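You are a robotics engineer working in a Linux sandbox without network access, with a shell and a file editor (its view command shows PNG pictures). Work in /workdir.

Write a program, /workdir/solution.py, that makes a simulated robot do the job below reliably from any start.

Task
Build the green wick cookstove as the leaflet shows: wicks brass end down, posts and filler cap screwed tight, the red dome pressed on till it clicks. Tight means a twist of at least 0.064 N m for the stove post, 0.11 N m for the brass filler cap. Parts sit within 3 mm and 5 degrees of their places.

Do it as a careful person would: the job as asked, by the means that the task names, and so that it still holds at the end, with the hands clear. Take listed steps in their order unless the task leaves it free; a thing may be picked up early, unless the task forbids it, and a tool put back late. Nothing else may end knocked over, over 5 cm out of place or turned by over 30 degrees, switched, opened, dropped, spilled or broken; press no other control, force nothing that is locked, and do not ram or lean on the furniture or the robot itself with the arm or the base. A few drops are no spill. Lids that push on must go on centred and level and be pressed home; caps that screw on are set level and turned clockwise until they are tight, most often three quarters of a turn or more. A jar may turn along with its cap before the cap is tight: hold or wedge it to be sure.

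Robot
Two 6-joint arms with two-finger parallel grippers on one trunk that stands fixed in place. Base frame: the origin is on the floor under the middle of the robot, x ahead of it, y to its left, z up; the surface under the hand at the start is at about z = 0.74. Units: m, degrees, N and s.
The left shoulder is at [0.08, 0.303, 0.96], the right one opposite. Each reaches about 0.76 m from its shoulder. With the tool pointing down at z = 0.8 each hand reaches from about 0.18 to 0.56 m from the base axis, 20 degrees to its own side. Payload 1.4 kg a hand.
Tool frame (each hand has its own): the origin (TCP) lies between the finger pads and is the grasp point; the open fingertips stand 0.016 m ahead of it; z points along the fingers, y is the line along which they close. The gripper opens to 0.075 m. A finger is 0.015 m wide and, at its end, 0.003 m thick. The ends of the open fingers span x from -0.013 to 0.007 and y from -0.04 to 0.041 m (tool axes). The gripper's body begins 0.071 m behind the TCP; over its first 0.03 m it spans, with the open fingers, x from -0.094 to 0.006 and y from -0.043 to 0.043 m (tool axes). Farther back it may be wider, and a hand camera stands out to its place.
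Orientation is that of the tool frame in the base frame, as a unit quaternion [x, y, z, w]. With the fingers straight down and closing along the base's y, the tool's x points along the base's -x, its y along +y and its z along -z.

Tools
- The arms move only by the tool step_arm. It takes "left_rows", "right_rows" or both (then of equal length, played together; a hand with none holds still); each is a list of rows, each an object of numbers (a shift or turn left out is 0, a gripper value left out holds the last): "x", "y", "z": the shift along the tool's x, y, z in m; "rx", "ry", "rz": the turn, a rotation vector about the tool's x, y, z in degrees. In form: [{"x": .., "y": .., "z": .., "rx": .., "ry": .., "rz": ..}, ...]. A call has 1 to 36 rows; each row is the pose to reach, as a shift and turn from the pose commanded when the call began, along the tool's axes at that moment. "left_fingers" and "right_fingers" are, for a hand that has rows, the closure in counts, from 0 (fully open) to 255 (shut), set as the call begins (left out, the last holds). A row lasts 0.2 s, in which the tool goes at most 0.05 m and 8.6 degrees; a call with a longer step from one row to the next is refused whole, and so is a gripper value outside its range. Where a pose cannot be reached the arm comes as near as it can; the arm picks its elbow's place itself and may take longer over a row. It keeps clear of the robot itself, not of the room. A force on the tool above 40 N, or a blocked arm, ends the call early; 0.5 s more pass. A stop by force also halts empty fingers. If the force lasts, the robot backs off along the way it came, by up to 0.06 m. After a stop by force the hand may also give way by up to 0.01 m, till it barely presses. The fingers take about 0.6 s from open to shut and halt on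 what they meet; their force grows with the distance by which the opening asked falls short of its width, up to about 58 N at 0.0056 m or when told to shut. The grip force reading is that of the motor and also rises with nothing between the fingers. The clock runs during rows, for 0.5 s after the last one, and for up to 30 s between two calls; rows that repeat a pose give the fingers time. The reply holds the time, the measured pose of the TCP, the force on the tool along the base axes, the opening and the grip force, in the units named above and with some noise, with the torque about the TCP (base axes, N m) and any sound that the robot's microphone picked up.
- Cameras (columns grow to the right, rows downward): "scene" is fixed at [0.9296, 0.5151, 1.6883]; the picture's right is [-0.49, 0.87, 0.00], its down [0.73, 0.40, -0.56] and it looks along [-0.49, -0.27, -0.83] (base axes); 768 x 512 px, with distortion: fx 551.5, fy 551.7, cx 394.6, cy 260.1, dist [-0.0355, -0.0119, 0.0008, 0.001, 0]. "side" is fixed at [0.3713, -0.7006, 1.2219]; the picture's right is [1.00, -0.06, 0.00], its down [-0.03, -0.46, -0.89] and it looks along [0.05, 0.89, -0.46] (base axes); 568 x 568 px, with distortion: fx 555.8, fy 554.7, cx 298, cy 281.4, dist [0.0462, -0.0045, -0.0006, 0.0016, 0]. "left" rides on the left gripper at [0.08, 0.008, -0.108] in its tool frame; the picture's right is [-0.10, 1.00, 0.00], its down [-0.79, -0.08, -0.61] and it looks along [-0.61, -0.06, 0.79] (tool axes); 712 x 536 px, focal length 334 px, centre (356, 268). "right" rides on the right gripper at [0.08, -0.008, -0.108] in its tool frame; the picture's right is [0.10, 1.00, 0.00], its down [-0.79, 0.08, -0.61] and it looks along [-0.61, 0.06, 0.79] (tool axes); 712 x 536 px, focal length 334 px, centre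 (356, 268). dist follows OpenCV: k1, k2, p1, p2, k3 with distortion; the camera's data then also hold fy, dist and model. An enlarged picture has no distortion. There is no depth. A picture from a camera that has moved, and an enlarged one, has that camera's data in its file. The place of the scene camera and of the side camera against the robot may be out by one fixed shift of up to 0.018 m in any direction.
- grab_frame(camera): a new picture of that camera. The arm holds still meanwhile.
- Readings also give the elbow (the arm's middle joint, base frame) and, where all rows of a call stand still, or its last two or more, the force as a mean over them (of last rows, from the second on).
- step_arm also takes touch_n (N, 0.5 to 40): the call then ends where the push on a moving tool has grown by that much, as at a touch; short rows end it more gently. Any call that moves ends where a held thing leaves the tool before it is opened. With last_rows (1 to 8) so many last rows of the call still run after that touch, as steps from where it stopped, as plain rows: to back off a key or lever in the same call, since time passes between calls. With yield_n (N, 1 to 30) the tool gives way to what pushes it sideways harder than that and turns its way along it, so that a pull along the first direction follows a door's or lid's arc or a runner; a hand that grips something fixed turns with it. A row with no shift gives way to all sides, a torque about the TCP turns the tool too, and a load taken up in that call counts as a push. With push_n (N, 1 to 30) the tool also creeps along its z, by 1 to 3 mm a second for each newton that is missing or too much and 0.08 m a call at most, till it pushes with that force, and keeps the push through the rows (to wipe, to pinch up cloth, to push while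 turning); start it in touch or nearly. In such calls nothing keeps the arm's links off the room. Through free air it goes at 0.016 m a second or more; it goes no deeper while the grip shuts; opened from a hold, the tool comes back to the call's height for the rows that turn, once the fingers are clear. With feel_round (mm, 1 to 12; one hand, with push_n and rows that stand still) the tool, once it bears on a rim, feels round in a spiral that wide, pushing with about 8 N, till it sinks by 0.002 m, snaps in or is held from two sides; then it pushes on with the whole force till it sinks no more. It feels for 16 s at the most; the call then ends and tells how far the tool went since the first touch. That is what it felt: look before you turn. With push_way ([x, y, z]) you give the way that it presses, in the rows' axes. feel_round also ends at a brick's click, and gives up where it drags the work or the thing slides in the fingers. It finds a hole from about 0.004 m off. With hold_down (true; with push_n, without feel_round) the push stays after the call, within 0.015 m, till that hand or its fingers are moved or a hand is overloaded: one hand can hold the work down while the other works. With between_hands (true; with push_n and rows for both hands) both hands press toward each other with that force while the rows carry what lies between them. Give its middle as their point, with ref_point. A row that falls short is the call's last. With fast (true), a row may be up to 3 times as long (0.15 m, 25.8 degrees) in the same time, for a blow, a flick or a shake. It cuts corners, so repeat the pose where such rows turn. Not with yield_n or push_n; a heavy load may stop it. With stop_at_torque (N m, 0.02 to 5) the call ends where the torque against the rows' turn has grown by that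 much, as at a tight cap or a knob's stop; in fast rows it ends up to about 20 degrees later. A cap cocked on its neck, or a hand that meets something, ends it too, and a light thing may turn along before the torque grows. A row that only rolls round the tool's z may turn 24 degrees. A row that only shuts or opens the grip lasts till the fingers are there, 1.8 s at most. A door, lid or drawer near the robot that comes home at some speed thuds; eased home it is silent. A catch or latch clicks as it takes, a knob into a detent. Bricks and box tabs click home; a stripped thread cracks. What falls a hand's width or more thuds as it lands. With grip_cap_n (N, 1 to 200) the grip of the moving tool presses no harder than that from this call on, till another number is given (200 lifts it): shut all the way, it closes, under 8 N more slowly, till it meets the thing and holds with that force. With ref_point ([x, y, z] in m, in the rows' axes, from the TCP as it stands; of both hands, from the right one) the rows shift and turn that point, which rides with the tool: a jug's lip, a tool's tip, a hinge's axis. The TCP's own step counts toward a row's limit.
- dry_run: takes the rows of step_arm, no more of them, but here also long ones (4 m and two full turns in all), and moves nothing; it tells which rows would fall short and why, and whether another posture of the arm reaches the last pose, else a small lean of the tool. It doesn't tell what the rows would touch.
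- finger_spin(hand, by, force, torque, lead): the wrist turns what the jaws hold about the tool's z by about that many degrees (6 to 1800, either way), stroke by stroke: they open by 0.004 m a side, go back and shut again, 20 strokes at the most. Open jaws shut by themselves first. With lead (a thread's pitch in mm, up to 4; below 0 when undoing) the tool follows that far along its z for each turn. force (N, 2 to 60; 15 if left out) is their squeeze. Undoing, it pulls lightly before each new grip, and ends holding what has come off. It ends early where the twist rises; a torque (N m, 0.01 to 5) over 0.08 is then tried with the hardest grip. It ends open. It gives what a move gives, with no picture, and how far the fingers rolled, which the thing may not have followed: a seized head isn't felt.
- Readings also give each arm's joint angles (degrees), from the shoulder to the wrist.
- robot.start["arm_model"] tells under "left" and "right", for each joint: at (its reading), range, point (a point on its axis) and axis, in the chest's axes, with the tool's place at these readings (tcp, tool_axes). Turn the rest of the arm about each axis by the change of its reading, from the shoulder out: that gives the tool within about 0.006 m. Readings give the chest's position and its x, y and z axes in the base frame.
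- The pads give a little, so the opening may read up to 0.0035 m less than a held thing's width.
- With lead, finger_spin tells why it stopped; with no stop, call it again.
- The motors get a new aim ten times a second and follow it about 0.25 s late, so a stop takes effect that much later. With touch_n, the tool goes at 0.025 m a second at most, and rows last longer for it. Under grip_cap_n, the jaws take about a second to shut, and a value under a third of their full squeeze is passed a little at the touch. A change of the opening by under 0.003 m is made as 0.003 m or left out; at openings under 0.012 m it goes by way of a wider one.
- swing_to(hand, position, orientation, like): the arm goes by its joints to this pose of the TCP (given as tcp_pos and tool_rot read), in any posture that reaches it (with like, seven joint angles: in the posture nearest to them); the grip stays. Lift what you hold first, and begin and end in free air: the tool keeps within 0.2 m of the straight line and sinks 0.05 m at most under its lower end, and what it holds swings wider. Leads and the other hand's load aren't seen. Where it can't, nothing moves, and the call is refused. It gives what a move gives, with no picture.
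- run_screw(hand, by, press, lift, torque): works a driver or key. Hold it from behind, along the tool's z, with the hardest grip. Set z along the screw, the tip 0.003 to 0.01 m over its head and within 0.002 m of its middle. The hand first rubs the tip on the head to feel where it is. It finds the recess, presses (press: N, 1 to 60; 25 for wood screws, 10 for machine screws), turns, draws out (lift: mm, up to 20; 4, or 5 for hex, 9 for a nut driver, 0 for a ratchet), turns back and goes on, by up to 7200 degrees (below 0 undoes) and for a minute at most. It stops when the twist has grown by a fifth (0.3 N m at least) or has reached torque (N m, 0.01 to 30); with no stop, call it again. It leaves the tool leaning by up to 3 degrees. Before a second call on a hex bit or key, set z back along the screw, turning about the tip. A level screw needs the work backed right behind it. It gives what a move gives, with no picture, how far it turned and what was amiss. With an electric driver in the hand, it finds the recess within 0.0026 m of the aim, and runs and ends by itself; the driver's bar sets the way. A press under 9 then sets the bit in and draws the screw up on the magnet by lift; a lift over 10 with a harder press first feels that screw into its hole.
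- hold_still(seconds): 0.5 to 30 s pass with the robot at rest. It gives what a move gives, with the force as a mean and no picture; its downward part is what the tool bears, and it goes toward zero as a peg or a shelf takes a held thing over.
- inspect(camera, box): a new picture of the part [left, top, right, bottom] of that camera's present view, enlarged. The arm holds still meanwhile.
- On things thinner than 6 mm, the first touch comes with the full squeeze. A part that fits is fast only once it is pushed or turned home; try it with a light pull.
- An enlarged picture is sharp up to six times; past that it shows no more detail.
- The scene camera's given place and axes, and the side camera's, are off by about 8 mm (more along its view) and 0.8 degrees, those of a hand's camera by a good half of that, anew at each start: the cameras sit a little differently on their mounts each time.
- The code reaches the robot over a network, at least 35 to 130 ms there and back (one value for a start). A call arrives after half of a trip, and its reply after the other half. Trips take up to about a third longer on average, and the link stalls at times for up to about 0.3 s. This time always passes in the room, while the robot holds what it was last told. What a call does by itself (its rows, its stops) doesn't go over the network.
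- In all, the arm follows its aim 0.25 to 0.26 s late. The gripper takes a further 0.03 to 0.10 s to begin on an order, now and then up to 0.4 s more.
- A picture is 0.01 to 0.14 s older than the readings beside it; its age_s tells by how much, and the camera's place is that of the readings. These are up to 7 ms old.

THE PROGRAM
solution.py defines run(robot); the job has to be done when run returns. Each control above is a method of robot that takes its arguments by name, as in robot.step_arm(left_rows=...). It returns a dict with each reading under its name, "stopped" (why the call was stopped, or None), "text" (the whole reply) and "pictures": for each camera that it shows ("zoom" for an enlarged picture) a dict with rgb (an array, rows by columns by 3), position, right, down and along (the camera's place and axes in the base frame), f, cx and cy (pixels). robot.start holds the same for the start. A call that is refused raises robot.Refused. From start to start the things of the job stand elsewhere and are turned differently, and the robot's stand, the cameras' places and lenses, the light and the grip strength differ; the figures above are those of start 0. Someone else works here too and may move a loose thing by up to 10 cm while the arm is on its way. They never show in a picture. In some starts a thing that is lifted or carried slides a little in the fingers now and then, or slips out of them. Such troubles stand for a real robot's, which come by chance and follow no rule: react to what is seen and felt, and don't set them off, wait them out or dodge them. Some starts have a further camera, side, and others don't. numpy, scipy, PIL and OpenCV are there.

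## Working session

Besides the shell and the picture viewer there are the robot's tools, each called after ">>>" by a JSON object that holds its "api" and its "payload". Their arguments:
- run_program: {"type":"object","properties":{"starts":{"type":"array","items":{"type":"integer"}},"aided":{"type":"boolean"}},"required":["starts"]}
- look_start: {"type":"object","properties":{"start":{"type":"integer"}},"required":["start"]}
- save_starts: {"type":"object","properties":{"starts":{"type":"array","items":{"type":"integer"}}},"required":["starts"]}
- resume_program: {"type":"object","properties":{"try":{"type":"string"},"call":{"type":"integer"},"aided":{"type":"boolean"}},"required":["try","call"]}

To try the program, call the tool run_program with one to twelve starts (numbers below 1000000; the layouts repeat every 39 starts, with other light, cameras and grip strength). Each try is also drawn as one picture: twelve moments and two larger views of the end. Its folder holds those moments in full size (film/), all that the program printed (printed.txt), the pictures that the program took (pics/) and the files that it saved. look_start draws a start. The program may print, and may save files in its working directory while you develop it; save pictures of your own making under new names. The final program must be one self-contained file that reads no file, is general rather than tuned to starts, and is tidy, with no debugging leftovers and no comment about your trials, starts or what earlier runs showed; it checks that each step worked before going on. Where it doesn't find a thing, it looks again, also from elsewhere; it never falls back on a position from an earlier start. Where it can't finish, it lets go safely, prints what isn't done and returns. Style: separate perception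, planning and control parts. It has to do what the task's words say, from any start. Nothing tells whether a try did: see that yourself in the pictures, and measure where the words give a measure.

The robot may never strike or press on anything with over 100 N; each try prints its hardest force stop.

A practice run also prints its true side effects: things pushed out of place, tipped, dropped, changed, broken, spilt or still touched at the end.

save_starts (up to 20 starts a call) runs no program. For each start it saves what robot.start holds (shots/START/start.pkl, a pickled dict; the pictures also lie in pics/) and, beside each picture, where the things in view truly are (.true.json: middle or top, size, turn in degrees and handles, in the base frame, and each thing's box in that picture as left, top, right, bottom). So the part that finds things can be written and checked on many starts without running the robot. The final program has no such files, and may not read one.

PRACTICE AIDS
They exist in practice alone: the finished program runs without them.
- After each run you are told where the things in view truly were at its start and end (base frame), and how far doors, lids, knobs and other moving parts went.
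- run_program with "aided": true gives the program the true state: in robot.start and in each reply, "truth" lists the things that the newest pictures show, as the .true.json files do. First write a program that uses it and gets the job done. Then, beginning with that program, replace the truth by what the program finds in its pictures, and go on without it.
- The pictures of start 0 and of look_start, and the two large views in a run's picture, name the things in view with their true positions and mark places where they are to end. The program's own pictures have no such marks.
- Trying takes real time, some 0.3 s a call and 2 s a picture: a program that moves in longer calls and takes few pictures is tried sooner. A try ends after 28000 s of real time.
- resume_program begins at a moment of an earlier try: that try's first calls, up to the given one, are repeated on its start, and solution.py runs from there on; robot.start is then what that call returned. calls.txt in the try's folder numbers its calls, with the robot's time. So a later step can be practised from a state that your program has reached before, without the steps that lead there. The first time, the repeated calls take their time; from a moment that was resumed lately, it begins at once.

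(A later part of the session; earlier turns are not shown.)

```bash
cd /workdir && cat src/fitter.py
```

```text
from work import *


class Unseen(Trouble):
    """A thing does not show where it should be."""

    def __init__(self, thing):
        super().__init__(f'the {thing.model.name} is not where it should be')
        self.thing = thing


class Fitter:
    """Picks parts up, brings them to their seats and fastens them."""
    TRIES = 6
    AIMS = [(0, 0)] * 2 + [polar(0.8, way) for way in (0, 120, 240)] + [polar(1.4, way) for way in (60, 180, 300)]

    def __init__(self, cell):
        self.cell, self.eyes, self.belief, self.retaken = cell, cell.eyes, cell.belief, set()

    def holder(self, part):
        return next((arm for arm in self.cell.arms if arm.load is part), None)

    def plan(self, part, seat, origin=None, grip=None):
        """The cost, the arm and the hold that serve best to take a part to the seat, from another seat or from where it stands."""
        origin = origin or Seat(None, part.pose, rise=part.seat.rise / MM if part.seat else 30)
        stations = [(origin.pose, origin.rise), (seat.pose, seat.rise)]
        (cost, poses), arm = min(((self.cell.reach(arm, [part]).carry(grip or GRIPS[part.model], stations), arm) for arm in self.cell.arms),
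                                 key=lambda option: option[0][0])
        return cost, arm, inv(origin.pose) @ poses[0] if cost < np.inf else None

    def close_in(self, arm, part, grip, hold):
        """Brings the open fingers round the part, which is measured on the way."""
        above = 0.025 if part.model is TANK else part.model.height - hold[2, 3] + 0.019
        base, expected = part.parent if isinstance(part.parent, Thing) else part, part.pose
        things = [part] if base is part else [base, part]
        hover = lambda height: arm.mover().column(part.pose @ hold, (part.pose @ hold)[2, 3] + height)
        out, down = np.hypot(*hold[:2, 2]), -hold[2, 2]
        back = np.clip(((hold[2, 3] + above + 0.035) * out - 0.055) / down, 0, 0.1)
        lookouts = [raised((part.pose @ hold), above + 0.035) @ pose(-share * back * np.array([-down, 0, out])) for share in (1, 0.5)]
        self.cell.travel(arm, lookouts + [hover(above + 0.035)], max(grip.opening, 0.05))
        self.eyes.doubt(base)
        fits = self.eyes.look([arm], things, widely=[base])
        seen, spotted = fits[part].good, not fits[base].good and self.cell.spot(part)
        if not (fits[base].good or spotted or seen and fits[base].count < 40):
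            raise Unseen(base)
        if np.linalg.norm((part.pose - expected)[:3, 3]) > 0.015:
            raise Trouble(f'the {part.model.name} has moved')
        aim = hover(above)
        if not fits[base].good or np.linalg.norm((aim - arm.pose)[:2, 3]) > 0.04:
            self.cell.travel(arm, [hover(above + 0.01), hover(above + 0.03)], grip.opening)
        arm.creep(arm.pose, aim, 0.012, opening=grip.opening, rest=1)
        fit = self.eyes.look([arm], [part], widely=[part])[part]
        if not fit.good and (fit.count > 25 if seen else not spotted):
            raise Unseen(base if seen else part)
        target = part.pose @ hold
        for goal in (hover(above - 0.003), blend(hover(above), target, 0.5), target):
            arm.creep(aim, goal, 0.008)
            aim = goal
            if arm.pose[2, 3] > goal[2, 3] + 0.006:
                raise Trouble(f'the fingers do not get round the {part.model.name}')
        arm.settle(target, within=0.8 * MM, tries=4)
        debug('arm', 'at grip', arm, target)

    def seize(self, arm, part, grip, hold):
        self.close_in(arm, part, grip, hold)
        if not arm.shut(grip):
            raise Trouble(f'the fingers missed the {part.model.name}')
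        if arm.width < grip.thickness - 0.0026 and part not in self.retaken:
            self.retaken.add(part)
            raise Trouble(f'the {part.model.name} lies at the edge of the pads')
        debug('arm', 'gripped', arm, part.pose @ hold)
        part.seat = part.seat or Seat(None, standing(part.pose))
        self.belief.attach(part, arm.tool)
        arm.load = part

    def pick(self, part, seat):
        """Takes the part out of where it stands, in a way that suits the seat. Returns the arm."""
        cost, arm, hold = self.plan(part, seat)
        if cost == np.inf and part.model is RING:
            cost, arm, hold = self.plan(part, Seat(None, part.pose), grip=PASSING_GRIP)
        if cost == np.inf:
            raise Trouble(f'no arm can take the {part.model.name} to its place')
        debug('PLAN', part.model.name, arm.side, round(cost, 2), round(np.degrees(np.arccos(-hold[2, 2]))), round(bearing((part.pose @ hold)[:3, 1]) - 90))
        self.seize(arm, part, GRIPS[part.model], hold)
        arm.lift(part.seat.rise, 0.008)
        self.eyes.doubt(part)
        self.eyes.look([arm], [part], widely=[part])
        debug('held', offset(inv(hold), part.local) * U)
        return arm

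    def hand_over(self, giver, seat):
        """Passes the load to the other hand, in a hold that suits the seat. Returns that arm."""
        part, taker = giver.load, self.cell.partner(giver)
        meeting = self.cell.reach(giver, [part]).meeting(self.cell.reach(taker, [part]), part, seat)
        if meeting is None:
            raise Trouble(f'the {part.model.name} cannot be passed to the other hand')
        debug('HANDOVER', meeting[0][:3, 3], round(bearing(meeting[0][:3, 0])), round(np.degrees(np.arccos(-meeting[1][2, 2]))))
        self.cell.park(taker)
        self.cell.travel(giver, [meeting[0] @ inv(part.local)])
        self.seize(taker, part, GRIPS[part.model], meeting[1])
        self.withdraw(giver, part)
        self.cell.park(giver)
        self.eyes.doubt(part)
        self.eyes.look([taker], [part], widely=[part])
        return taker

    def tow(self, thing, tow):
        """Pulls a standing thing over the table, lets go of it and finds it anew."""
        arm = next(arm for arm in self.cell.arms if arm.side == tow.side)
        self.cell.park(self.cell.partner(arm))
        self.seize(arm, thing, tow.grip, tow.hold)
        path = [thing.pose @ inv(tow.poses[0]) @ t @ tow.hold for t in tow.poses]
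        drag = unit(path[-1][:3, 3] - arm.pose[:3, 3]) * (3.5 if thing.model is TANK else 1.0)
        try:
            arm.follow([arm.loaded(t, t[:3, 3], drag) for t in path], pace=0.01, swing=4)
            debug('arm', 'towed', arm, path[-1])
            arm.go(arm.pose, rest=1)
        finally:
            self.belief.reset(thing, standing(thing.pose @ swing_in(thing.model, tow.grip)), None, STANDING)
            arm.open(tow.grip.opening)
        arm.lift(0.05)
        self.cell.find_again(thing)
        debug('TOWED', offset(tow.poses[-1], thing.pose) * U, thing.pose[:2, 3], round(bearing(thing.pose[:3, 0])))

    def over(self, arm, seat, turn, height):
        """The tool's pose that has its load that high over the seat."""
        return raised(turned(seat.pose, turn) @ inv(arm.load.local), height)

    def sight(self, arm, part, seat, near, carried=None):
        """Measures the part, what its seat is on and the parts next to it. Returns those that should show and do not."""
        mouth, shell = apply(seat.pose, seat.depth * UP), skin(part.model)[:, :3]
        foot = mouth + shell[shell[:, 2] == 0] + 0.01 * UP
        beside = {SPREADER: INNER, RING: POST}.get(part.model)
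        base = [] if seat.parent is None else [seat.parent]
        things = base + [part] + [o for o in self.cell.things(beside) if o.parent is seat.parent]
        points = np.concatenate([outline(part), cube(mouth, 0.04)] + [outline(o) for o in base if not near])
        fits = self.eyes.look(self.cell.onlookers(arm, part, foot, part.model is POST), things, points, [part] + base, carried)
        seat_shows = near or any(fits[thing].good for thing in things if thing is not part)
        return base * (not seat_shows) + [part] * (not fits[part].good)

    def survey_seat(self, arm, seat):
        """Measures the load and the seat afresh."""
        expected = seat.pose
        self.eyes.doubt(arm.load, seat.parent, arm.tool)
        unseen = self.sight(arm, arm.load, seat, near=False, carried=arm.load)
        if unseen:
            raise Unseen(unseen[0])
        if np.linalg.norm((seat.pose - expected)[:3, 3]) > 0.015:
            raise Trouble(f'the {seat.parent.model.name} has moved')

    def delivery(self, arm, seat):
        """The tool's best pose for having its load in the seat, or None."""
        part = arm.load
        cost, t = self.cell.reach(arm, [part]).at(seat.pose, inv(part.local), GRIPS[part.model], seat.rise)
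        return t if cost < np.inf else None

    def line_up(self, arm, seat):
        """Brings the load high over the seat. Returns its turn against the seat."""
        t = self.delivery(arm, seat)
        if t is None:
            raise Trouble(f'the {arm.load.model.name} cannot be put down as it is held')
        turn = seat.turn(t @ arm.load.local)
        self.cell.travel(arm, [arm.mover().column(t, t[2, 3] + max(seat.rise, 0.06) + 0.001)])
        self.survey_seat(arm, seat)
        return turn

    def lower(self, arm, seat, turn, drop, wiggle=0.0):
        """Lowers the load by drop and steers it toward the seat's axis, twisting it to and fro by wiggle."""
        height = seat.miss(arm.load.pose)[1]
        turns = [turn + wiggle, turn - wiggle, turn] if wiggle else [turn]
        arm.descend(drop, *(self.over(arm, seat, t, height) for t in turns), pace=0.004 if height < seat.depth + 0.008 else 0.012)
        debug('rel', 'drop %.1f' % (drop * 1e3), arm, seat)

    def approach(self, arm, seat, turn, usual):
        """Brings the load down to just over the seat's mouth. Returns the upward force that the arm reads when it meets nothing,
        or None if it met something on the way. That force is expected to stay under the usual one."""
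        near, forces = seat.depth + 0.007, []
        for height in np.r_[np.arange(near + 0.014, seat.miss(arm.load.pose)[1] - 0.004, 0.03)[::-1], near + 0.005, near]:
            self.lower(arm, seat, turn, max(MM, seat.miss(arm.load.pose)[1] - height))
            forces.append(arm.force[2])
            if forces[-1] > min(forces[0], usual) + 4:
                return None
        self.eyes.doubt(arm.load, share=1 / 3)
        if arm.load in self.sight(arm, arm.load, seat, near=True):
            raise Unseen(arm.load)
        return max(forces[-2:])

    def sink(self, arm, seat, turn, free):
        """Feels the load into the seat, in small steps at its mouth. Tells whether it seems to have come to rest there."""
        part, stalls, waits = arm.load, 0, 0
        for _ in range(30):
            aside, height, _ = seat.miss(part.pose)
            push = arm.force[2] - free
            if height < seat.rest + (2.2 if push > 2.5 else -2.0) * MM:
                return True
            if push > 2.5:
                stalls += 1
                if stalls > (5 if height < seat.depth - 2.5 * MM else 2):
                    break
                if stalls % 3 == 1:
                    self.eyes.doubt(part, arm.tool, share=0.4)
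                    self.sight(arm, part, seat, near=True)
                    if seat.miss(part.pose)[1] < seat.rest + 2.2 * MM:
                        return True
                self.lower(arm, seat, turn, (0.4 if push < 4.5 else 0) * MM, min(12.0, np.degrees(2 * MM / part.model.radius)))
            elif height < seat.depth - 2.5 * MM:
                self.lower(arm, seat, turn, np.clip(height - seat.rest + MM, 1.5 * MM, 0.016))
            else:
                astray = aside > seat.play + 0.6 * MM and 0 < height - seat.depth < 3 * MM and waits < 2
                waits += astray
                self.lower(arm, seat, turn, (0.5 if astray else 2.4) * MM)
        return part.model in THREADS and seat.miss(part.pose)[1] < seat.depth - 2.5 * MM

    def on_thread(self, arm, seat):
        """Whether a new look shows the load on its thread, where it stands safely without the hand."""
        self.eyes.doubt(arm.load, seat.parent, arm.tool, share=0.5)
        unseen = self.sight(arm, arm.load, seat, near=False)
        debug('rel', 'on thread?', arm, seat)
        return not unseen and seat.takes(arm.load, 4.5 * MM)

    def hop(self, arm, seat, turn, touched):
        """Lifts the load clear of the seat's mouth. If it may have caught its thread, it is first turned back as far as reach allows."""
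        part, clear = arm.load, seat.depth + 0.004
        if touched and part.model in THREADS:
            back = next((by for by in (30, 20, 10) if arm.mover().stretch(self.over(arm, seat, turn + by, clear + 0.006)) > 0.004), 0)
            self.lower(arm, seat, turn + back, 0)
            arm.lift(max(0.004, clear - seat.miss(part.pose)[1]), 0.005)
            self.lower(arm, seat, turn, 0)
        arm.lift(max(0.01, seat.depth + 0.032 - seat.miss(part.pose)[1]), 0.005)
        if seat.miss(part.pose)[1] < clear:
            raise Trouble(f'the {part.model.name} cannot be lifted off its place')

    def insert(self, arm, seat, turn):
        """Brings the load from over the seat to rest in it. If it is caught at the mouth, comes down anew, a little aside."""
        part = arm.load
        for tries, aim in enumerate(map(seat.shifted, self.AIMS)):
            free = self.approach(arm, aim, turn, 1.5 + tries)
            if free is not None and self.sink(arm, aim, turn, free) and (part.model not in THREADS or self.on_thread(arm, seat)):
                return
            debug('HOP', part.model.name, free)
            self.hop(arm, seat, turn, free is not None)
            self.survey_seat(arm, seat)
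        raise Trouble(f'the {part.model.name} does not go into its place')

    def press(self, arm, seat, turn):
        """Pushes the load straight down, ever harder, till it clicks."""
        t, foot, clicked = self.over(arm, seat, turn, 0), seat.pose[:3, 3], False
        for force in (9, 15, 21, 27, 33):
            if not clicked:
                arm.follow([arm.loaded(t, foot, -force * UP)], pace=0.004, rest=2)
                debug('rel', 'f%d' % force, arm, seat)
                clicked = any(sound in arm.text for sound in ('snap', 'click'))
        arm.go(t, pace=0.006)
        if not clicked:
            raise Trouble(f'the {arm.load.model.name} does not click')

    def withdraw(self, arm, part):
        """Opens the fingers and takes them off the part."""
        arm.open(GRIPS[part.model].opening)
        height = part.pose[2, 3] + part.model.height + 0.035
        arm.lift(height - arm.pose[2, 3], 0.012)
        poses = arm.mover().way_out(self.cell.room(arm=arm), arm.pose, height)
        if len(poses) > 1:
            arm.go(*poses, pace=0.008)

    def check(self, arm, part, seat):
        """Makes sure that the part, which the hand has left, stands in the seat."""
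        self.eyes.doubt(seat.parent, share=0.5)
        if part in self.sight(arm, part, seat, near=True) and not self.cell.spot(part):
            raise Unseen(part)
        debug('SEATED', part.model.name, True, np.array(seat.miss(part.pose)) * [1e3, 1e3, 1])
        if not seat.takes(part):
            raise Trouble(f'the {part.model.name} does not sit right')

    def expect(self, part, seat, turn, height, doubt=1.0):
        """Takes the part to stand in the seat, at that turn and height."""
        play = seat.play / MM
        self.belief.reset(part, raised(turned(seat.local, turn), height), seat.parent, doubt ** 2 * spread([play, play, 1], [1, 1, 1]))
        part.seat = seat

    def place(self, arm, seat):
        """Puts the load into the seat and lets go of it."""
        part = arm.load
        turn = self.line_up(arm, seat)
        self.insert(arm, seat, turn)
        snaps = part.model is DOME and seat.parent is self.cell.tank
        if snaps:
            self.press(arm, seat, turn)
        self.expect(part, seat, seat.turn(part.pose), 0 if snaps else seat.rest)
        self.withdraw(arm, part)
        self.check(arm, part, seat)

    def locate(self, thing, seats):
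        """Finds a thing that is not where it was taken to be: in one of those seats, or else on the table."""
        last = thing.pose
        for seat in seats:
            if np.linalg.norm((seat.pose - last)[:2, 3]) < 0.04:
                self.expect(thing, seat, seat.turn(last), seat.rest, 2.0)
                if self.cell.spot(thing):
                    return
        self.belief.reset(thing, standing(last), None, STANDING)
        self.cell.find_again(thing)

    def recover(self, part, trouble, seats):
        """Brings the hands and the belief into a state from which the part can be tried again."""
        debug('TROUBLE', trouble)
        lost = trouble.thing if isinstance(trouble, Unseen) else None
        for arm in self.cell.nearest_first(part.pose[:3, 3]):
            if arm.load is part and not (arm.holds() and (lost is not part or arm.grip.thickness > 0.004 or self.cell.spot(part))):
                arm.load, lost = None, part
                self.belief.attach(part, None)
            if arm.load is None and arm.grip is not None:
                arm.open(arm.grip.opening)
            if arm.watching is None:
                arm.lift(0.05)
        if lost is part and not self.holder(part):
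            self.locate(part, [seat for seat in dict.fromkeys([part.seat, *seats]) if seat and seat.parent])
        elif lost not in (None, part):
            self.cell.find_again(lost)

    def persist(self, part, action, seats=()):
        """Does something with the part, which is meant for those seats, and tries again after a trouble."""
        for left in reversed(range(self.TRIES)):
            try:
                return action()
            except Trouble as trouble:
                self.recover(part, trouble, seats)
                if not left:
                    raise

    def bring(self, part, seat):
        """Sees to it that the part stands in the seat. If the hold on it turns out not to serve, the part is taken anew."""
        arm = self.holder(part)
        if arm is None and part.seat is seat and seat.takes(part):
            return
        arm = arm or self.pick(part, seat)
        if self.delivery(arm, seat) is None:
            if part.model is RING:
                arm = self.hand_over(arm, seat)
            else:
                self.place(arm, part.seat)
                arm = self.pick(part, seat)
        self.place(arm, seat)

    def move(self, part, seat):
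        self.persist(part, lambda: self.bring(part, seat), [seat])

    def stroke(self, arm, part, at, start, end, harder):
        """Takes a new grip and turns the part clockwise. Returns the turn that it got to and the twist that it felt there."""
        arm.settle(at(start), within=MM, tries=2)
        if not arm.shut(GRIPS[part.model], harder):
            raise Trouble(f'the fingers missed the {part.model.name}')
        arc = lambda a, b: [arm.loaded(at(turn), part.pose[:3, 3], -1.5 * UP) for turn in np.linspace(a, b, int(abs(a - b) / 10) + 2)]
        arm.follow(arc(start, end), stop_at_torque=THREADS[part.model][0] + 0.04)
        now = start + np.degrees(rotvec(arm.pose[:3, :3] @ at(start)[:3, :3].T)[2])
        debug('arm', 'turned %.0f' % (start - now), arm, at(now))
        twists = [] if arm.stopped else [arm.torque[2]]
        while now > end + 4 and len(twists) < 3:
            arm.follow(arc(now, now - 6)[1:], swing=3.5)
            now, twists = now - 6, twists + [arm.torque[2]]
        debug('twists', np.array(twists))
        return now, np.mean(twists or 0)

    def tighten(self, part, seat):
        """Screws a part that rests on its thread down till it is home and two strokes running find it tight."""
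        grip, (tight, usual) = GRIPS[part.model], THREADS[part.model]
        halfway = lambda turn: raised(turned(seat.pose, turn), seat.rest / 2)
        (cost, hold, start, end), arm = min(((self.cell.reach(arm, [part]).twist(halfway(0), grip), arm) for arm in self.cell.arms),
                                         key=lambda option: option[0][0])
        debug('TWIST', part.model.name, arm.side, round(np.degrees(np.arccos(-hold[2, 2]))), round(hold[2, 3], 3), round(start - end), 'risky' * int(cost - 1.5 * np.degrees(np.arccos(-hold[2, 2])) + start - end > 30))
        if start - end < 25:
            raise Trouble(f'no arm can turn the {part.model.name}')
        now, total, running = (start + end) / 2, 0, 0
        at = lambda turn: halfway(turn) @ hold
        self.cell.park(self.cell.partner(arm))
        self.close_in(arm, part, grip, inv(part.pose) @ at(now))
        while running < 2:
            if total > 2 * usual:
                raise Trouble(f'the {part.model.name} does not get tight')
            begin = min(start, now + 50) if running else start
            arm.go(*map(at, np.linspace(now, begin, 12)))
            now, twist = self.stroke(arm, part, at, begin, max(end, begin - 50) if running else end, max(1, total / usual - 0.2))
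            arm.open(grip.opening)
            self.eyes.doubt(seat.parent, share=0.25)
            self.belief.loosen(part, spread([0, 0, 0.5], 0))
            tank = self.eyes.look([arm], [seat.parent, part], widely=[seat.parent])[seat.parent]
            if not tank.good and tank.count > 40:
                raise Unseen(seat.parent)
            total, running = total + max(begin - now, 30), running + 1 if twist > tight + 0.025 else 0
            debug('screwed', round(total), np.array(seat.miss(part.pose)) * [1e3, 1e3, 1])
        arm.go(*map(at, np.linspace(now, (start + end) / 2, 8)))
        self.withdraw(arm, part)
        self.check(arm, part, seat)
        if seat.miss(part.pose)[1] > 2.2 * MM:
            raise Trouble(f'the {part.model.name} is tight but not home')

    def fit(self, part, seat):
        """Puts the part in its seat for good."""
        def attempt():
            self.bring(part, seat)
            if part.model in THREADS:
                self.tighten(part, seat)

        self.persist(part, attempt, [seat])
```

```bash
cd /workdir && cat src/work.py src/eyes.py src/arm.py src/head.py
```

```text
from eyes import *


class Cell:
    """The robot at its table: moves the arms clear of all that is known, and looks for things."""
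    LOOSE = (SHIELD, RING, WICK_BLOCK, POST_BLOCK, OUTER, INNER, SPREADER, DOME, CAP)
    LOOKOUTS = [np.array([x, y, TABLE]) for x in (0.38, 0.64) for y in (-0.35, -0.05, 0.25, 0.55)]

    def __init__(self, robot):
        self.robot, self.belief = robot, Belief()
        self.arms = [Arm(robot, side, self.belief) for side in ('left', 'right')]
        self.eyes = Eyes(self.belief, self.arms)
        self.tank, self.surveyed, self.fixed = None, False, []

    def partner(self, arm):
        return self.arms[arm is self.arms[0]]

    def nearest_first(self, point):
        """The arms, the empty one first, or else the one nearer to the point."""
        return sorted(self.arms, key=lambda arm: (arm.load is not None, np.linalg.norm(point - arm.kin.base)))

    def things(self, model):
        return [thing for thing in self.eyes.things if thing.model is model]

    def room(self, apart=(), arm=None):
        """All but those things. For an arm, also the other arm, and not what it holds itself."""
        many = [TRUNK] + [bulks_at(o.model, o.pose) for o in self.eyes.things if o not in apart and not (arm and o is arm.load)]
        if not self.surveyed:
            many.append([bulk(0, 0, 1e3 * TABLE + 170, (550, 150), half=(350, 800))])
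        if arm is not None:
            other = self.partner(arm)
            many.append(arm_bulks(other.kin, other.pose, other.width))
        return Room(many)

    def mover(self, arm, width=None):
        return arm.mover(width, None if arm.load is None else carry_balls(arm.load.local, skin(arm.load.model)))

    def reach(self, arm, apart):
        return Reach(arm.tool, self.room(apart))

    def visit(self, arm, goals, opening=None, wander=False):
        """Takes the hand to the first of the goals that there is a way to. Tells whether there was one."""
        mover, room = self.mover(arm, max(arm.width, opening or 0)), self.room(arm=arm)
        for poses in filter(None, (mover.route(room, arm.pose, goal, wander) for goal in goals)):
            arm.watching = None
            if arm.go(*poses, pace=0.02 if wander else 0.046, opening=opening):
                arm.command = blend(arm.command, arm.read, 0.2)
                return True
            debug('arm', 'STOPPED', arm, poses[-1])
            if arm.stopped:
                raise Trouble(f'the {arm.side} arm met something')
        return False

    def travel(self, arm, goals, opening=None):
        """Takes the hand to one of the goals, if need be after parking the other arm."""
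        if not (self.visit(arm, goals, opening) or self.park(self.partner(arm)) and self.visit(arm, goals, opening)
                or self.visit(arm, goals, opening, wander=True)):
            debug('travel', arm, goals[-1], None, self)
            raise Trouble(f'there is no way for the {arm.side} arm')

    def park(self, arm):
        goals = [pose([0.27, 0.56 * arm.kin.sign, z], tool_axes(45 * arm.kin.sign, 30)) for z in (1.06, 1.1)]
        return np.linalg.norm((arm.pose - goals[0])[:3, 3]) < 0.05 or self.visit(arm, goals) or self.visit(arm, goals[:1], wander=True)

    def face(self, arm, point, distance, suits=lambda t: True, **wish):
        """Takes the hand to where its camera shows the point."""
        vantages = itertools.islice(self.mover(arm).vantages(self.room(arm=arm), point, distance, **wish), 80)
        return self.visit(arm, itertools.islice(filter(suits, vantages), 6))

    def onlookers(self, arm, part, points, every):
        """The arm, its partner if that can be brought to watch these points of the part from the side, and else or also
        every fixed camera that shows them."""
        partner, middle = self.partner(arm), points.mean(axis=0)
        suits = lambda t: self.eyes.shows(partner, apply(t, CAMERA), points, part)
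        if partner.watching is None or np.linalg.norm(partner.watching - middle) > 0.08 or not suits(partner.pose):
            partner.watching = middle if self.face(partner, middle, 0.32, suits, lean=35) else None
        sources = [arm] if partner.watching is None else [arm, partner]
        fixed = self.fixed if every or partner.watching is None else []
        return sources + [source for source in fixed if self.eyes.shows(source, source.camera.pose[:3, 3], points, part)]

    def overview(self, arm, stands):
        """Pictures of the table from high up, each with the joint angles it was taken at."""
        shots = []
        for x, y, z, heading, lean in stands:
            goal = pose([x, y * arm.kin.sign, z], tool_axes(heading * arm.kin.sign, lean))
            if self.visit(arm, [goal]) or self.park(self.partner(arm)) and self.visit(arm, [goal]):
                shots.append((self.eyes.view(arm), arm, arm.tool.q))
        return shots

    def learn_arm(self, arm):
        """Looks at the tank from several sides, which tells the errors of the arm's joints."""
        tank, seen, fingers = self.tank, 0, False
        for distance, lean, veer in ((0.26, 20, 0), (0.22, 15, 60), (0.30, 45, 15), (0.22, 15, -60), (0.34, 5, 0), (0.26, 35, -30), (0.26, 35, 30)):
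            if seen < 4 and self.face(arm, apply(tank.pose, TANK.middle), distance, lean=lean, veer=veer):
                view = self.eyes.view(arm)
                fingers = fingers or self.eyes.observe_fingers(view, arm)
                if seen == 0 and arm is self.arms[0]:
                    score, t = self.eyes.appraise(view, TANK, tank.pose, spread(20, 2.5), [tank])
                    tank.correct(np.radians([0, 0, 0, 0, 0, wrap(bearing(t[:3, 0]) - bearing(tank.pose[:3, 0]))]))
                seen += self.eyes.observe([view], tank).good
        if seen < 3:
            raise Trouble('the tank does not show clearly')

    def learn_fixed_cameras(self):
        """Measures where the fixed cameras stand against the tank, and takes on those that show it clearly."""
        for name in ('scene', 'side'):
            if name in self.robot.start['pictures']:
                source = FixedCamera(self.robot, name, self.belief)
                points = cube(apply(self.tank.pose, TANK.middle), 0.18)
                self.fixed += [source] * int(self.eyes.look([source], [self.tank], points)[self.tank].score > GOOD_FIT)

    def enrol(self, model, place):
        """Takes note of a thing on the table and of the parts that stand in it."""
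        thing = self.eyes.add(model, place, STANDING)
        part, holes, play = STOCK.get(model, (None, (), 0))
        for at in holes:
            seat = Seat(thing, pose(np.r_[at, HOLE_FLOOR] * MM), depth=model.height / MM - HOLE_FLOOR, rise=52, play=play)
            self.eyes.add(part, seat.local, spread([play, play, 0.2], [2 * play, 2 * play, 0.1]), thing).seat = seat

    def survey(self):
        """Finds the tank, learns both arms on it and then finds all the parts."""
        left, right = self.arms
        shots = self.overview(right, [(0.32, 0.14, 1.02, -10, 7), (0.38, 0.22, 1.08, -10, 26)])
        self.park(right)
        shots += self.overview(left, [(0.32, 0.48, 1.02, 10, 7), (0.40, 0.42, 1.08, 5, 26), (0.34, 0.16, 1.02, -10, 9)])
        place = self.eyes.search([view for view, _, _ in shots], TANK, covariance=spread(15, 2.5))
        if place is None:
            place = self.hunt(TANK, self.LOOKOUTS, covariance=spread(15, 2.5))
        self.tank = self.eyes.add(TANK, place, spread([25, 25, 0.5], [0.1, 0.1, 5]))
        self.learn_arm(left)
        self.park(left)
        self.learn_fixed_cameras()
        self.learn_arm(right)
        for view, arm, q in shots:
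            view.camera = arm.tool.at(q) @ arm.camera.local
        for model in self.LOOSE:
            place = self.eyes.search([view for view, _, _ in shots], model)
            if place is not None:
                self.enrol(model, place)
        for model in self.LOOSE:
            if not self.things(model):
                self.enrol(model, self.hunt(model, self.LOOKOUTS))
        self.surveyed = True

    def hunt(self, model, spots, **options):
        """Looks at one spot of the table after another till it finds such a thing. Returns its pose."""
        for spot in spots if model in MARKS else ():
            for arm in self.nearest_first(spot):
                if self.face(arm, spot, 0.38, lean=20) or self.park(self.partner(arm)) and self.face(arm, spot, 0.38, lean=20):
                    place = self.eyes.search([self.eyes.view(arm)], model, spot[:2] - 0.22, spot[:2] + 0.22, **options)
                    if place is not None:
                        return place
        raise Trouble(f'the {model.name} is not to be seen')

    def spot(self, thing):
        """Looks from one side after another till a thing, and what it stands on, show where they should be. Tells whether they did."""
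        things, middle, looks = [o for o in (thing.parent, thing) if isinstance(o, Thing)], apply(thing.pose, thing.model.middle), 0
        for (lean, veer), arm in itertools.product(((25, 0), (45, 40), (45, -40)), self.nearest_first(middle)):
            if looks < 3 and arm.load is None and self.face(arm, middle, 0.26, lean=lean, veer=veer):
                self.eyes.doubt(*things, share=0.7)
                looks += 1
                if all(fit.good for fit in self.eyes.look([arm], things, widely=things).values()):
                    return True
        return False

    def find_again(self, thing):
        """Looks for a thing that is not where it was: round that place first, then all over the table."""
        last = np.r_[thing.pose[:2, 3], TABLE]
        place = self.hunt(thing.model, [last] + sorted(self.LOOKOUTS, key=lambda spot: np.linalg.norm(spot - last)),
                          apart=[o for o in self.eyes.things if o.rides_on(thing)])
        debug('FOUND AGAIN', thing.model.name, place[:2, 3] * 1e3, last[:2] * 1e3)
        self.belief.reset(thing, place, None, STANDING)
        thing.seat = None
from arm import *

ROAM = (np.array([0.15, -0.6]), np.array([0.92, 0.88]))
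STANDING = spread([6, 6, 0.5], [0.1, 0.1, 3])
HELD = spread([1.0, 1.5, 1.0], [1.5, 2.5, 1.5])


def leeway(frame):
    """How much a thing may have moved without notice: on the table, in the fingers or in its seat. Or an arm, as it pressed."""
    if isinstance(frame, Tool):
        return np.diag(np.r_[np.zeros(6), frame.PASSING ** 2, np.zeros(3)])
    if frame.parent is None:
        return spread([2, 2, 0.02], [0.01, 0.01, 1.2])
    if isinstance(frame.parent, Tool):
        about = carry(inv(frame.local))
        return about @ HELD @ about.T
    return spread(1, [1, 1, 0.6])


def cube(middle, half):
    return middle + half * np.r_[np.eye(3), -np.eye(3)]


def fit_floor(t, model):
    """The error that stays in any fit: a little every way, and more along the line of sight."""
    ray = inv(t)[:3, 3]
    return spread(0.05, 0.04) + block_diag(np.outer(ray, ray) * (0.06 * MM / max(model.radius, model.height / 2)) ** 2, np.zeros((3, 3)))


def hand_screen(arm):
    return hand_solids(round(arm.width / MM)), arm.pose


def arm_screen(arm):
    """An arm up to its fingers, as it hides things from any camera but its own."""
    joints = arm.kin.frames(arm.tool.q)[0]
    links = np.concatenate([np.linspace(a, b, 7) for a, b in zip(joints[1:4], joints[2:5])])
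    return [Balls(np.r_[carry_balls(arm.pose, BODY_BALLS), np.c_[links, np.full(len(links), 0.045)]] + [0, 0, 0, 0.005])], np.eye(4)


class FixedCamera:
    """A camera that stands in the room. It only serves to see one thing against another."""

    def __init__(self, robot, name, belief):
        self.robot, self.name, self.belief, self.lens = robot, name, belief, Picture(robot.start['pictures'][name])
        self.camera = belief.enrol(Frame(self.lens.given), spread(14, 0.8))

    def picture(self, box):
        self.belief.loosen(self.camera, spread(0.7, 0))
        return take_picture(self.robot, self.name, box)


class Eyes:
    """Takes pictures, finds things in them and keeps the belief up to date. A source of pictures is an arm or a fixed camera."""

    def __init__(self, belief, arms):
        self.belief, self.arms, self.things = belief, arms, []

    def add(self, model, local, covariance, parent=None):
        thing = self.belief.enrol(Thing(model, local, parent), covariance)
        self.things.append(thing)
        return thing

    def doubt(self, *frames, share=1.0):
        """Allows for that share of the leeway of these things or tools."""
        for frame in filter(None, frames):
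            self.belief.loosen(frame, share ** 2 * leeway(frame))

    def view(self, source, points=None):
        """A picture from that source, enlarged round those points if they are given."""
        box, lens = None, source.lens
        if points is not None:
            pixels = np.clip(lens.pixels(apply(inv(source.camera.pose), points)), 0, lens.size)
            low, high = pixels.min(axis=0) - 10, pixels.max(axis=0) + 10
            half = lens.size / 2 * max(1 / 5, *((high - low) / lens.size))
            if half[0] < 0.4 * lens.size[0]:
                middle = np.clip((low + high) / 2, half, lens.size - half)
                box = np.r_[middle - half, middle + half]
        picture = source.picture(box)
        back = inv(source.camera.pose)
        bodies = [hand_screen(arm) for arm in self.arms if arm is source or apply(back @ arm.pose, (0, 0, -0.05))[2] > 0.12]
        bodies += [arm_screen(arm) for arm in self.arms if arm is not source]
        return View(picture, source.camera.pose, [(solids, back @ t) for solids, t in bodies], source.camera)

    def shows(self, source, eye, points, part):
        """Whether a fair share of these points of the part would show to that source, were it at the eye."""
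        bodies = [(o.model.solids, o.pose) for o in self.things if o is not part]
        bodies += [screen(arm) for arm in self.arms if arm is not source for screen in (hand_screen, arm_screen)]
        return np.mean(hidden_by(bodies, eye, points)) < 0.6

    def screens(self, view, model, t, apart=()):
        """The bodies that may hide a thing at pose t, in the camera's axes."""
        back = inv(view.camera)
        spot = lambda m, p: (apply(back @ p, m.middle), np.hypot(m.radius, m.height / 2))
        middle, size = spot(model, t)

        def in_line(other):
            at, reach = spot(other.model, other.pose)
            share = np.clip(at @ middle / (middle @ middle), 0, 1)
            return np.linalg.norm(at - share * middle) < reach + share * size

        return view.screens + [(o.model.solids, back @ o.pose) for o in self.things if o not in apart and in_line(o)]

    def fit(self, view, thing, more=0.0, drop=0.0):
        """Fits the thing to a picture, with more doubt than the belief has, or that much lower than it is believed to be."""
        covariance, t = self.belief.relative(thing, view.frame)[1] + more + spread(0.3, 0.1), raised(thing.pose, -drop)
        return match(view.picture, thing.model.solids, inv(view.camera) @ t, covariance, self.screens(view, thing.model, t, [thing]))

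    def follow_slide(self, views, thing):
        """Allows for a held thing having slid down in the fingers, if its ends show better there."""
        trials = {drop: [self.fit(view, thing, drop=drop) for view in views] for drop in np.arange(0, 0.03, 0.007)}
        gain = lambda drop: np.nansum([fit.ends - first.ends for fit, first in zip(trials[drop], trials[0]) if fit.good and first.count > 20])
        drop = max(trials, key=gain)
        if gain(drop) > 0.3:
            debug('SLID', thing.model.name, np.array([gain(drop) for drop in trials]))
            thing.correct(offset(thing.pose, raised(thing.pose, -drop)))
            self.belief.loosen(thing, spread([0, 0, 5], 0))

    def observe(self, views, thing, widely=False):
        """Measures the thing in pictures just taken, if need be farther round its place. Returns the best fit."""
        fits = [self.fit(view, thing) for view in views]
        best = max(fits, key=lambda fit: fit.score)
        if widely and best.score < 0.7:
            wide, view = max(((self.fit(view, thing, 16 * leeway(thing) + spread(2, 0.3)), view) for view in views), key=lambda pair: pair[0].score)
            if wide.score > max(GOOD_FIT, best.score) + 0.1:
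                debug('WIDE', thing.model.name, round(best.score, 2))
                debug('observe', thing, view, wide)
                self.doubt(thing, share=4)
                self.doubt(view.frame.parent)
                self.belief.sight(view.frame, thing, wide, fit_floor(wide.pose, thing.model))
                best, views = wide, [other for other in views if other is not view]
                fits = [self.fit(other, thing) for other in views]
        for view, fit in zip(views, fits):
            debug('observe', thing, view, fit)
            if fit.good:
                self.belief.sight(view.frame, thing, fit, fit_floor(fit.pose, thing.model))
        return best

    def look(self, sources, things, points=None, widely=(), carried=None):
        """Measures the things in a picture from each source, enlarging those points or else the things. Returns their best fits."""
        points = np.concatenate([outline(thing) for thing in things]) if points is None else points
        views, fits = [self.view(source, points) for source in sources], {}
        for thing in things:
            if thing is carried:
                self.follow_slide(views, thing)
            fits[thing] = self.observe(views, thing, thing in widely)
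        return fits

    def observe_fingers(self, view, arm):
        """Measures where the camera sits on the hand from the outline of the wide open fingers."""
        t, covariance = self.belief.relative(arm.tool, arm.camera)
        fit = match(view.picture, finger_outlines(arm.OPEN), t, covariance + spread(0.5, 0.2))
        debug('fingers', None, view, fit)
        if fit.score > 0.7:
            self.belief.sight(arm.camera, arm.tool, fit, spread(0.4, 0.5))
        return fit.score > 0.7

    def appraise(self, view, model, t, covariance, apart=()):
        """The score and the base frame pose of the best fit near t, with the thing's turn worked out. If the thing is known
        already, apart lists it and the parts that ride on it."""
        riders = [solid.shifted(o.local[:3, 3] / MM) for o in apart[1:] for solid in o.model.solids] if apart else stock_solids(model)
        body, details = (model.body, model.details + riders) if model.details else (model.body + riders, [])
        if apart and t[:3, 0] @ apart[0].pose[:3, 0] < 0:
            t = turned(t, 180)
        others = self.screens(view, model, t, apart)
        fit = match(view.picture, body, inv(view.camera) @ t, covariance, others)
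        if details and fit.score > 0.3:
            turns = best_turns(view.picture, details, fit.pose, range(0, 360 if model is TANK else 120, 3), others + [(body, fit.pose)])
            fit = max((match(view.picture, body + details, turned(fit.pose, turn), spread(2, [0.5, 0.5, 2]), others) for turn in turns[:2]),
                      key=lambda f: f.score)
        return fit.score * min(1.0, fit.count / 14), view.camera @ fit.pose

    def search(self, views, model, low=ROAM[0], high=ROAM[1], apart=(), covariance=spread([5, 5, 3], [0.5, 0.5, 3])):
        """Where on the table the pictures show such a thing, or None. Places that other things take are passed over."""
        taken = Room(bulks_at(o.model, o.pose) for o in self.things if o not in apart)
        core = skin(model) * [0.7, 0.7, 1, 1]
        offers = sorted(((likeness, t, view) for view in views for likeness, t in propose(view, MARKS[model], low, high)
                         if likeness > 0.15 and taken.clearance(carry_balls(t, core), table=False) > 0), key=lambda offer: -offer[0])
        rated = [(score * likeness ** 0.5, score, t) for likeness, start, view in offers[:5] for score, t in [self.appraise(view, model, start, covariance, apart)]]
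        debug('search', model, offers[:5], rated)
        merit, score, t = max(rated, key=lambda r: r[0], default=(0, 0, None))
        return standing(t) if score > GOOD_FIT and merit > 0.3 else None
from staging import *


class Trouble(Exception):
    """A step cannot be done as things stand."""


def take_picture(robot, camera, box=None):
    """The camera's picture, or that part of it enlarged."""
    if box is None:
        return Picture(robot.grab_frame(camera=camera)['pictures'][camera])
    return Picture(robot.inspect(camera=camera, box=[int(v) for v in box])['pictures']['zoom'])


class Arm:
    """Moves one arm. Poses are where the tool truly is, as far as that is known, unless they are called commands."""
    OPEN = 0.075
    STIFFNESS = np.array([300.0, 240.0, 200.0, 35.0, 14.0, 9.0])

    def __init__(self, robot, side, belief):
        self.robot, self.side, self.belief, self.kin = robot, side, belief, Kinematics(side)
        self.mount, self.lens = self.kin.camera_mount(), Picture(robot.start['pictures'][side])
        start = self.lens.given @ inv(self.mount)
        hanging = pose(start[:3, 3], tool_axes(0, 0))
        self.command = hanging if np.linalg.norm(offset(start, hanging)) < np.radians(1.5) else start
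        self.tool = Tool(self.kin, self.kin.inverse(start)[0])
        belief.enrol(self.tool, self.tool.covariance())
        self.camera = belief.enrol(Frame(self.mount, self.tool), spread(4.5, 0.4))
        self.load = self.grip = self.watching = None
        self.rested = True
        self.take(robot.start)

    def take(self, reply):
        value = lambda name: reply[f'{self.side}_{name}']
        self.reads(pose(value('tcp_pos'), self.kin.forward(self.kin.from_readings(value('joint angles')))[:3, :3]))
        self.width, self.force, self.torque = value('grip_width'), np.array(value('wrist_force')), np.array(value('ft_torque'))
        self.stopped, self.text = reply.get('stopped'), reply.get('text', '')

    def reads(self, t):
        self.read = t
        self.belief.moved(self.tool, self.kin.inverse(t)[0])

    @property
    def pose(self):
        return self.tool.pose

    def mover(self, width=None, load=None):
        return Mover(self.tool, self.width if width is None else width, load)

    def as_read(self, t):
        """The pose that the readings give when the tool truly is at t."""
        return self.kin.forward(self.tool.reading(t))

    def play(self, commands, opening=None, **options):
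        """One call that takes the tool through these commands. Tells whether it ran to its end."""
        steps = [offset(self.command, t) * [1, 1, 1, *np.degrees([1, 1, 1])] for t in commands]
        options[f'{self.side}_rows'] = [dict(zip(('x', 'y', 'z', 'rx', 'ry', 'rz'), map(float, step))) for step in steps]
        if opening is not None:
            options[f'{self.side}_fingers'] = int(round(255 * (1 - min(opening, self.OPEN) / self.OPEN)))
        try:
            self.take(self.robot.step_arm(**options))
        except self.robot.Refused as refusal:
            raise Trouble(f'the {self.side} arm refused a move ({refusal})')
        whole = not self.stopped and 'out of reach' not in self.text
        self.rested = len(commands) > 3 and all(np.allclose(t, commands[-1]) for t in commands[-4:])
        self.command = commands[-1] if whole else self.read
        if self.load is not None and not self.holds():
            raise Trouble(f'the {self.load.model.name} slipped out of the fingers')
        return whole

    def holds(self):
        """Whether the fingers stand as far apart as they should in their grip. On a thin wall they may read as shut."""
        return self.grip.thickness - 0.0042 < self.width < self.grip.thickness + 0.0035 and 'left the tool' not in self.text

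    def follow(self, commands, pace=0.046, swing=8.2, rest=0, opening=None, **options):
        """Goes along the commands in rows of at most that many metres and degrees, and slowly where the joints' errors change."""
        stops = [self.command] + list(commands)
        steps = [offset(a, b) for a, b in zip(stops, stops[1:])]
        drifts = np.abs(np.diff([self.tool.drift(self.kin.inverse(t)[0]) for t in stops], axis=0)).max(axis=1)
        marks = np.cumsum([0] + [max(np.linalg.norm(step[:3]) / pace, np.degrees(np.linalg.norm(step[3:])) / swing, drift, 1e-6)
                                 for step, drift in zip(steps, drifts)])
        count = int(np.ceil(marks[-1]))
        places = np.interp(marks[-1] * np.arange(1, count + 1) / count, marks, np.arange(len(stops)))
        rows = [blend(stops[k], stops[k + 1], place - k) for place in places for k in [min(int(place), len(steps) - 1)]] + stops[-1:] * rest
        return all(self.play(rows[k:k + 36], opening, **options) for k in range(0, len(rows), 36))

    def go(self, *targets, **options):
        return self.follow([self.as_read(t) for t in targets], **options)

    def shift(self, a, b):
        """The command that moves the joints as they differ between poses a and b."""
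        return self.kin.forward(self.kin.inverse(self.command)[0] + self.tool.reading(b) - self.tool.reading(a))

    def creep(self, aim, target, pace=0.004, **options):
        """Goes on from the last aim to the target and makes up most of what it fell short by."""
        start = blend(aim, self.pose, 0.65)
        return self.follow([self.shift(start, blend(start, target, share)) for share in (0.25, 0.5, 0.75, 1)], pace, **options)

    def descend(self, drop, *plumbs, pace=0.006):
        """Goes down by drop and meanwhile most of the way to each of the plumbs, which are poses at the present height."""
        now = self.pose
        stops = [blend(now, plumb, 0.65) for plumb in plumbs]
        return self.follow([self.shift(now, raised(t, -drop * (k + 1) / len(stops))) for k, t in enumerate(stops)], pace)

    def lift(self, height, pace=0.01):
        """Goes straight up by that much, or as far as the arm reaches."""
        return self.creep(self.pose, self.mover().column(self.pose, self.pose[2, 3] + height + 0.003), pace)

    def settle(self, target, point=(0, 0, 0), within=0.5 * MM, tries=8):
        """Works the tool against the joints' friction till that point of it is where the target has it."""
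        for _ in range(tries):
            miss = apply(target, point) - apply(self.pose, point)
            if np.hypot(*miss[:2]) < within and abs(miss[2]) < 2 * within:
                return True
            self.play([blend(self.command, self.shift(self.pose, target), 0.8)])
        return False

    def loaded(self, t, point, force):
        """The command under which the tool, held at t, puts that force on a point in the base frame."""
        points, axes, _ = self.kin.frames(self.kin.inverse(t)[0])
        return self.kin.forward(self.tool.reading(t) + np.degrees(np.cross(axes, point - points) @ force / self.STIFFNESS))

    def shut(self, grip, harder=1.0):
        """Takes that grip. Tells whether the fingers met what they should."""
        self.grip = grip
        self.play([self.command] * 4, 0.0, grip_cap_n=grip.force * harder)
        return self.holds()

    def open(self, opening):
        self.load = self.grip = None
        self.play([self.command], opening, grip_cap_n=200)

    def picture(self, box=None):
        """The hand camera's picture. A stretched arm is first given time to come to rest."""
        if not self.rested and self.tool.q[2] < 50:
            self.play([self.command] * 4)
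        picture = take_picture(self.robot, self.side, box)
        self.reads(picture.given @ inv(self.mount))
        return picture
"""Builds the wick cookstove as its leaflet shows, with two arms and their hand cameras.

The file has four parts:
  geometry    poses, the arm's kinematics and the shapes of all things
  perception  fits those shapes to the edges in the pictures and keeps a Kalman filter over things, arms and cameras
  planning    chooses grips, routes and places, and where to tow the tank so that the arms reach all of it
  control     moves the arms, fits one part after another and checks each of them

Lengths are in metres and angles in degrees, unless a comment says mm.
"""
```

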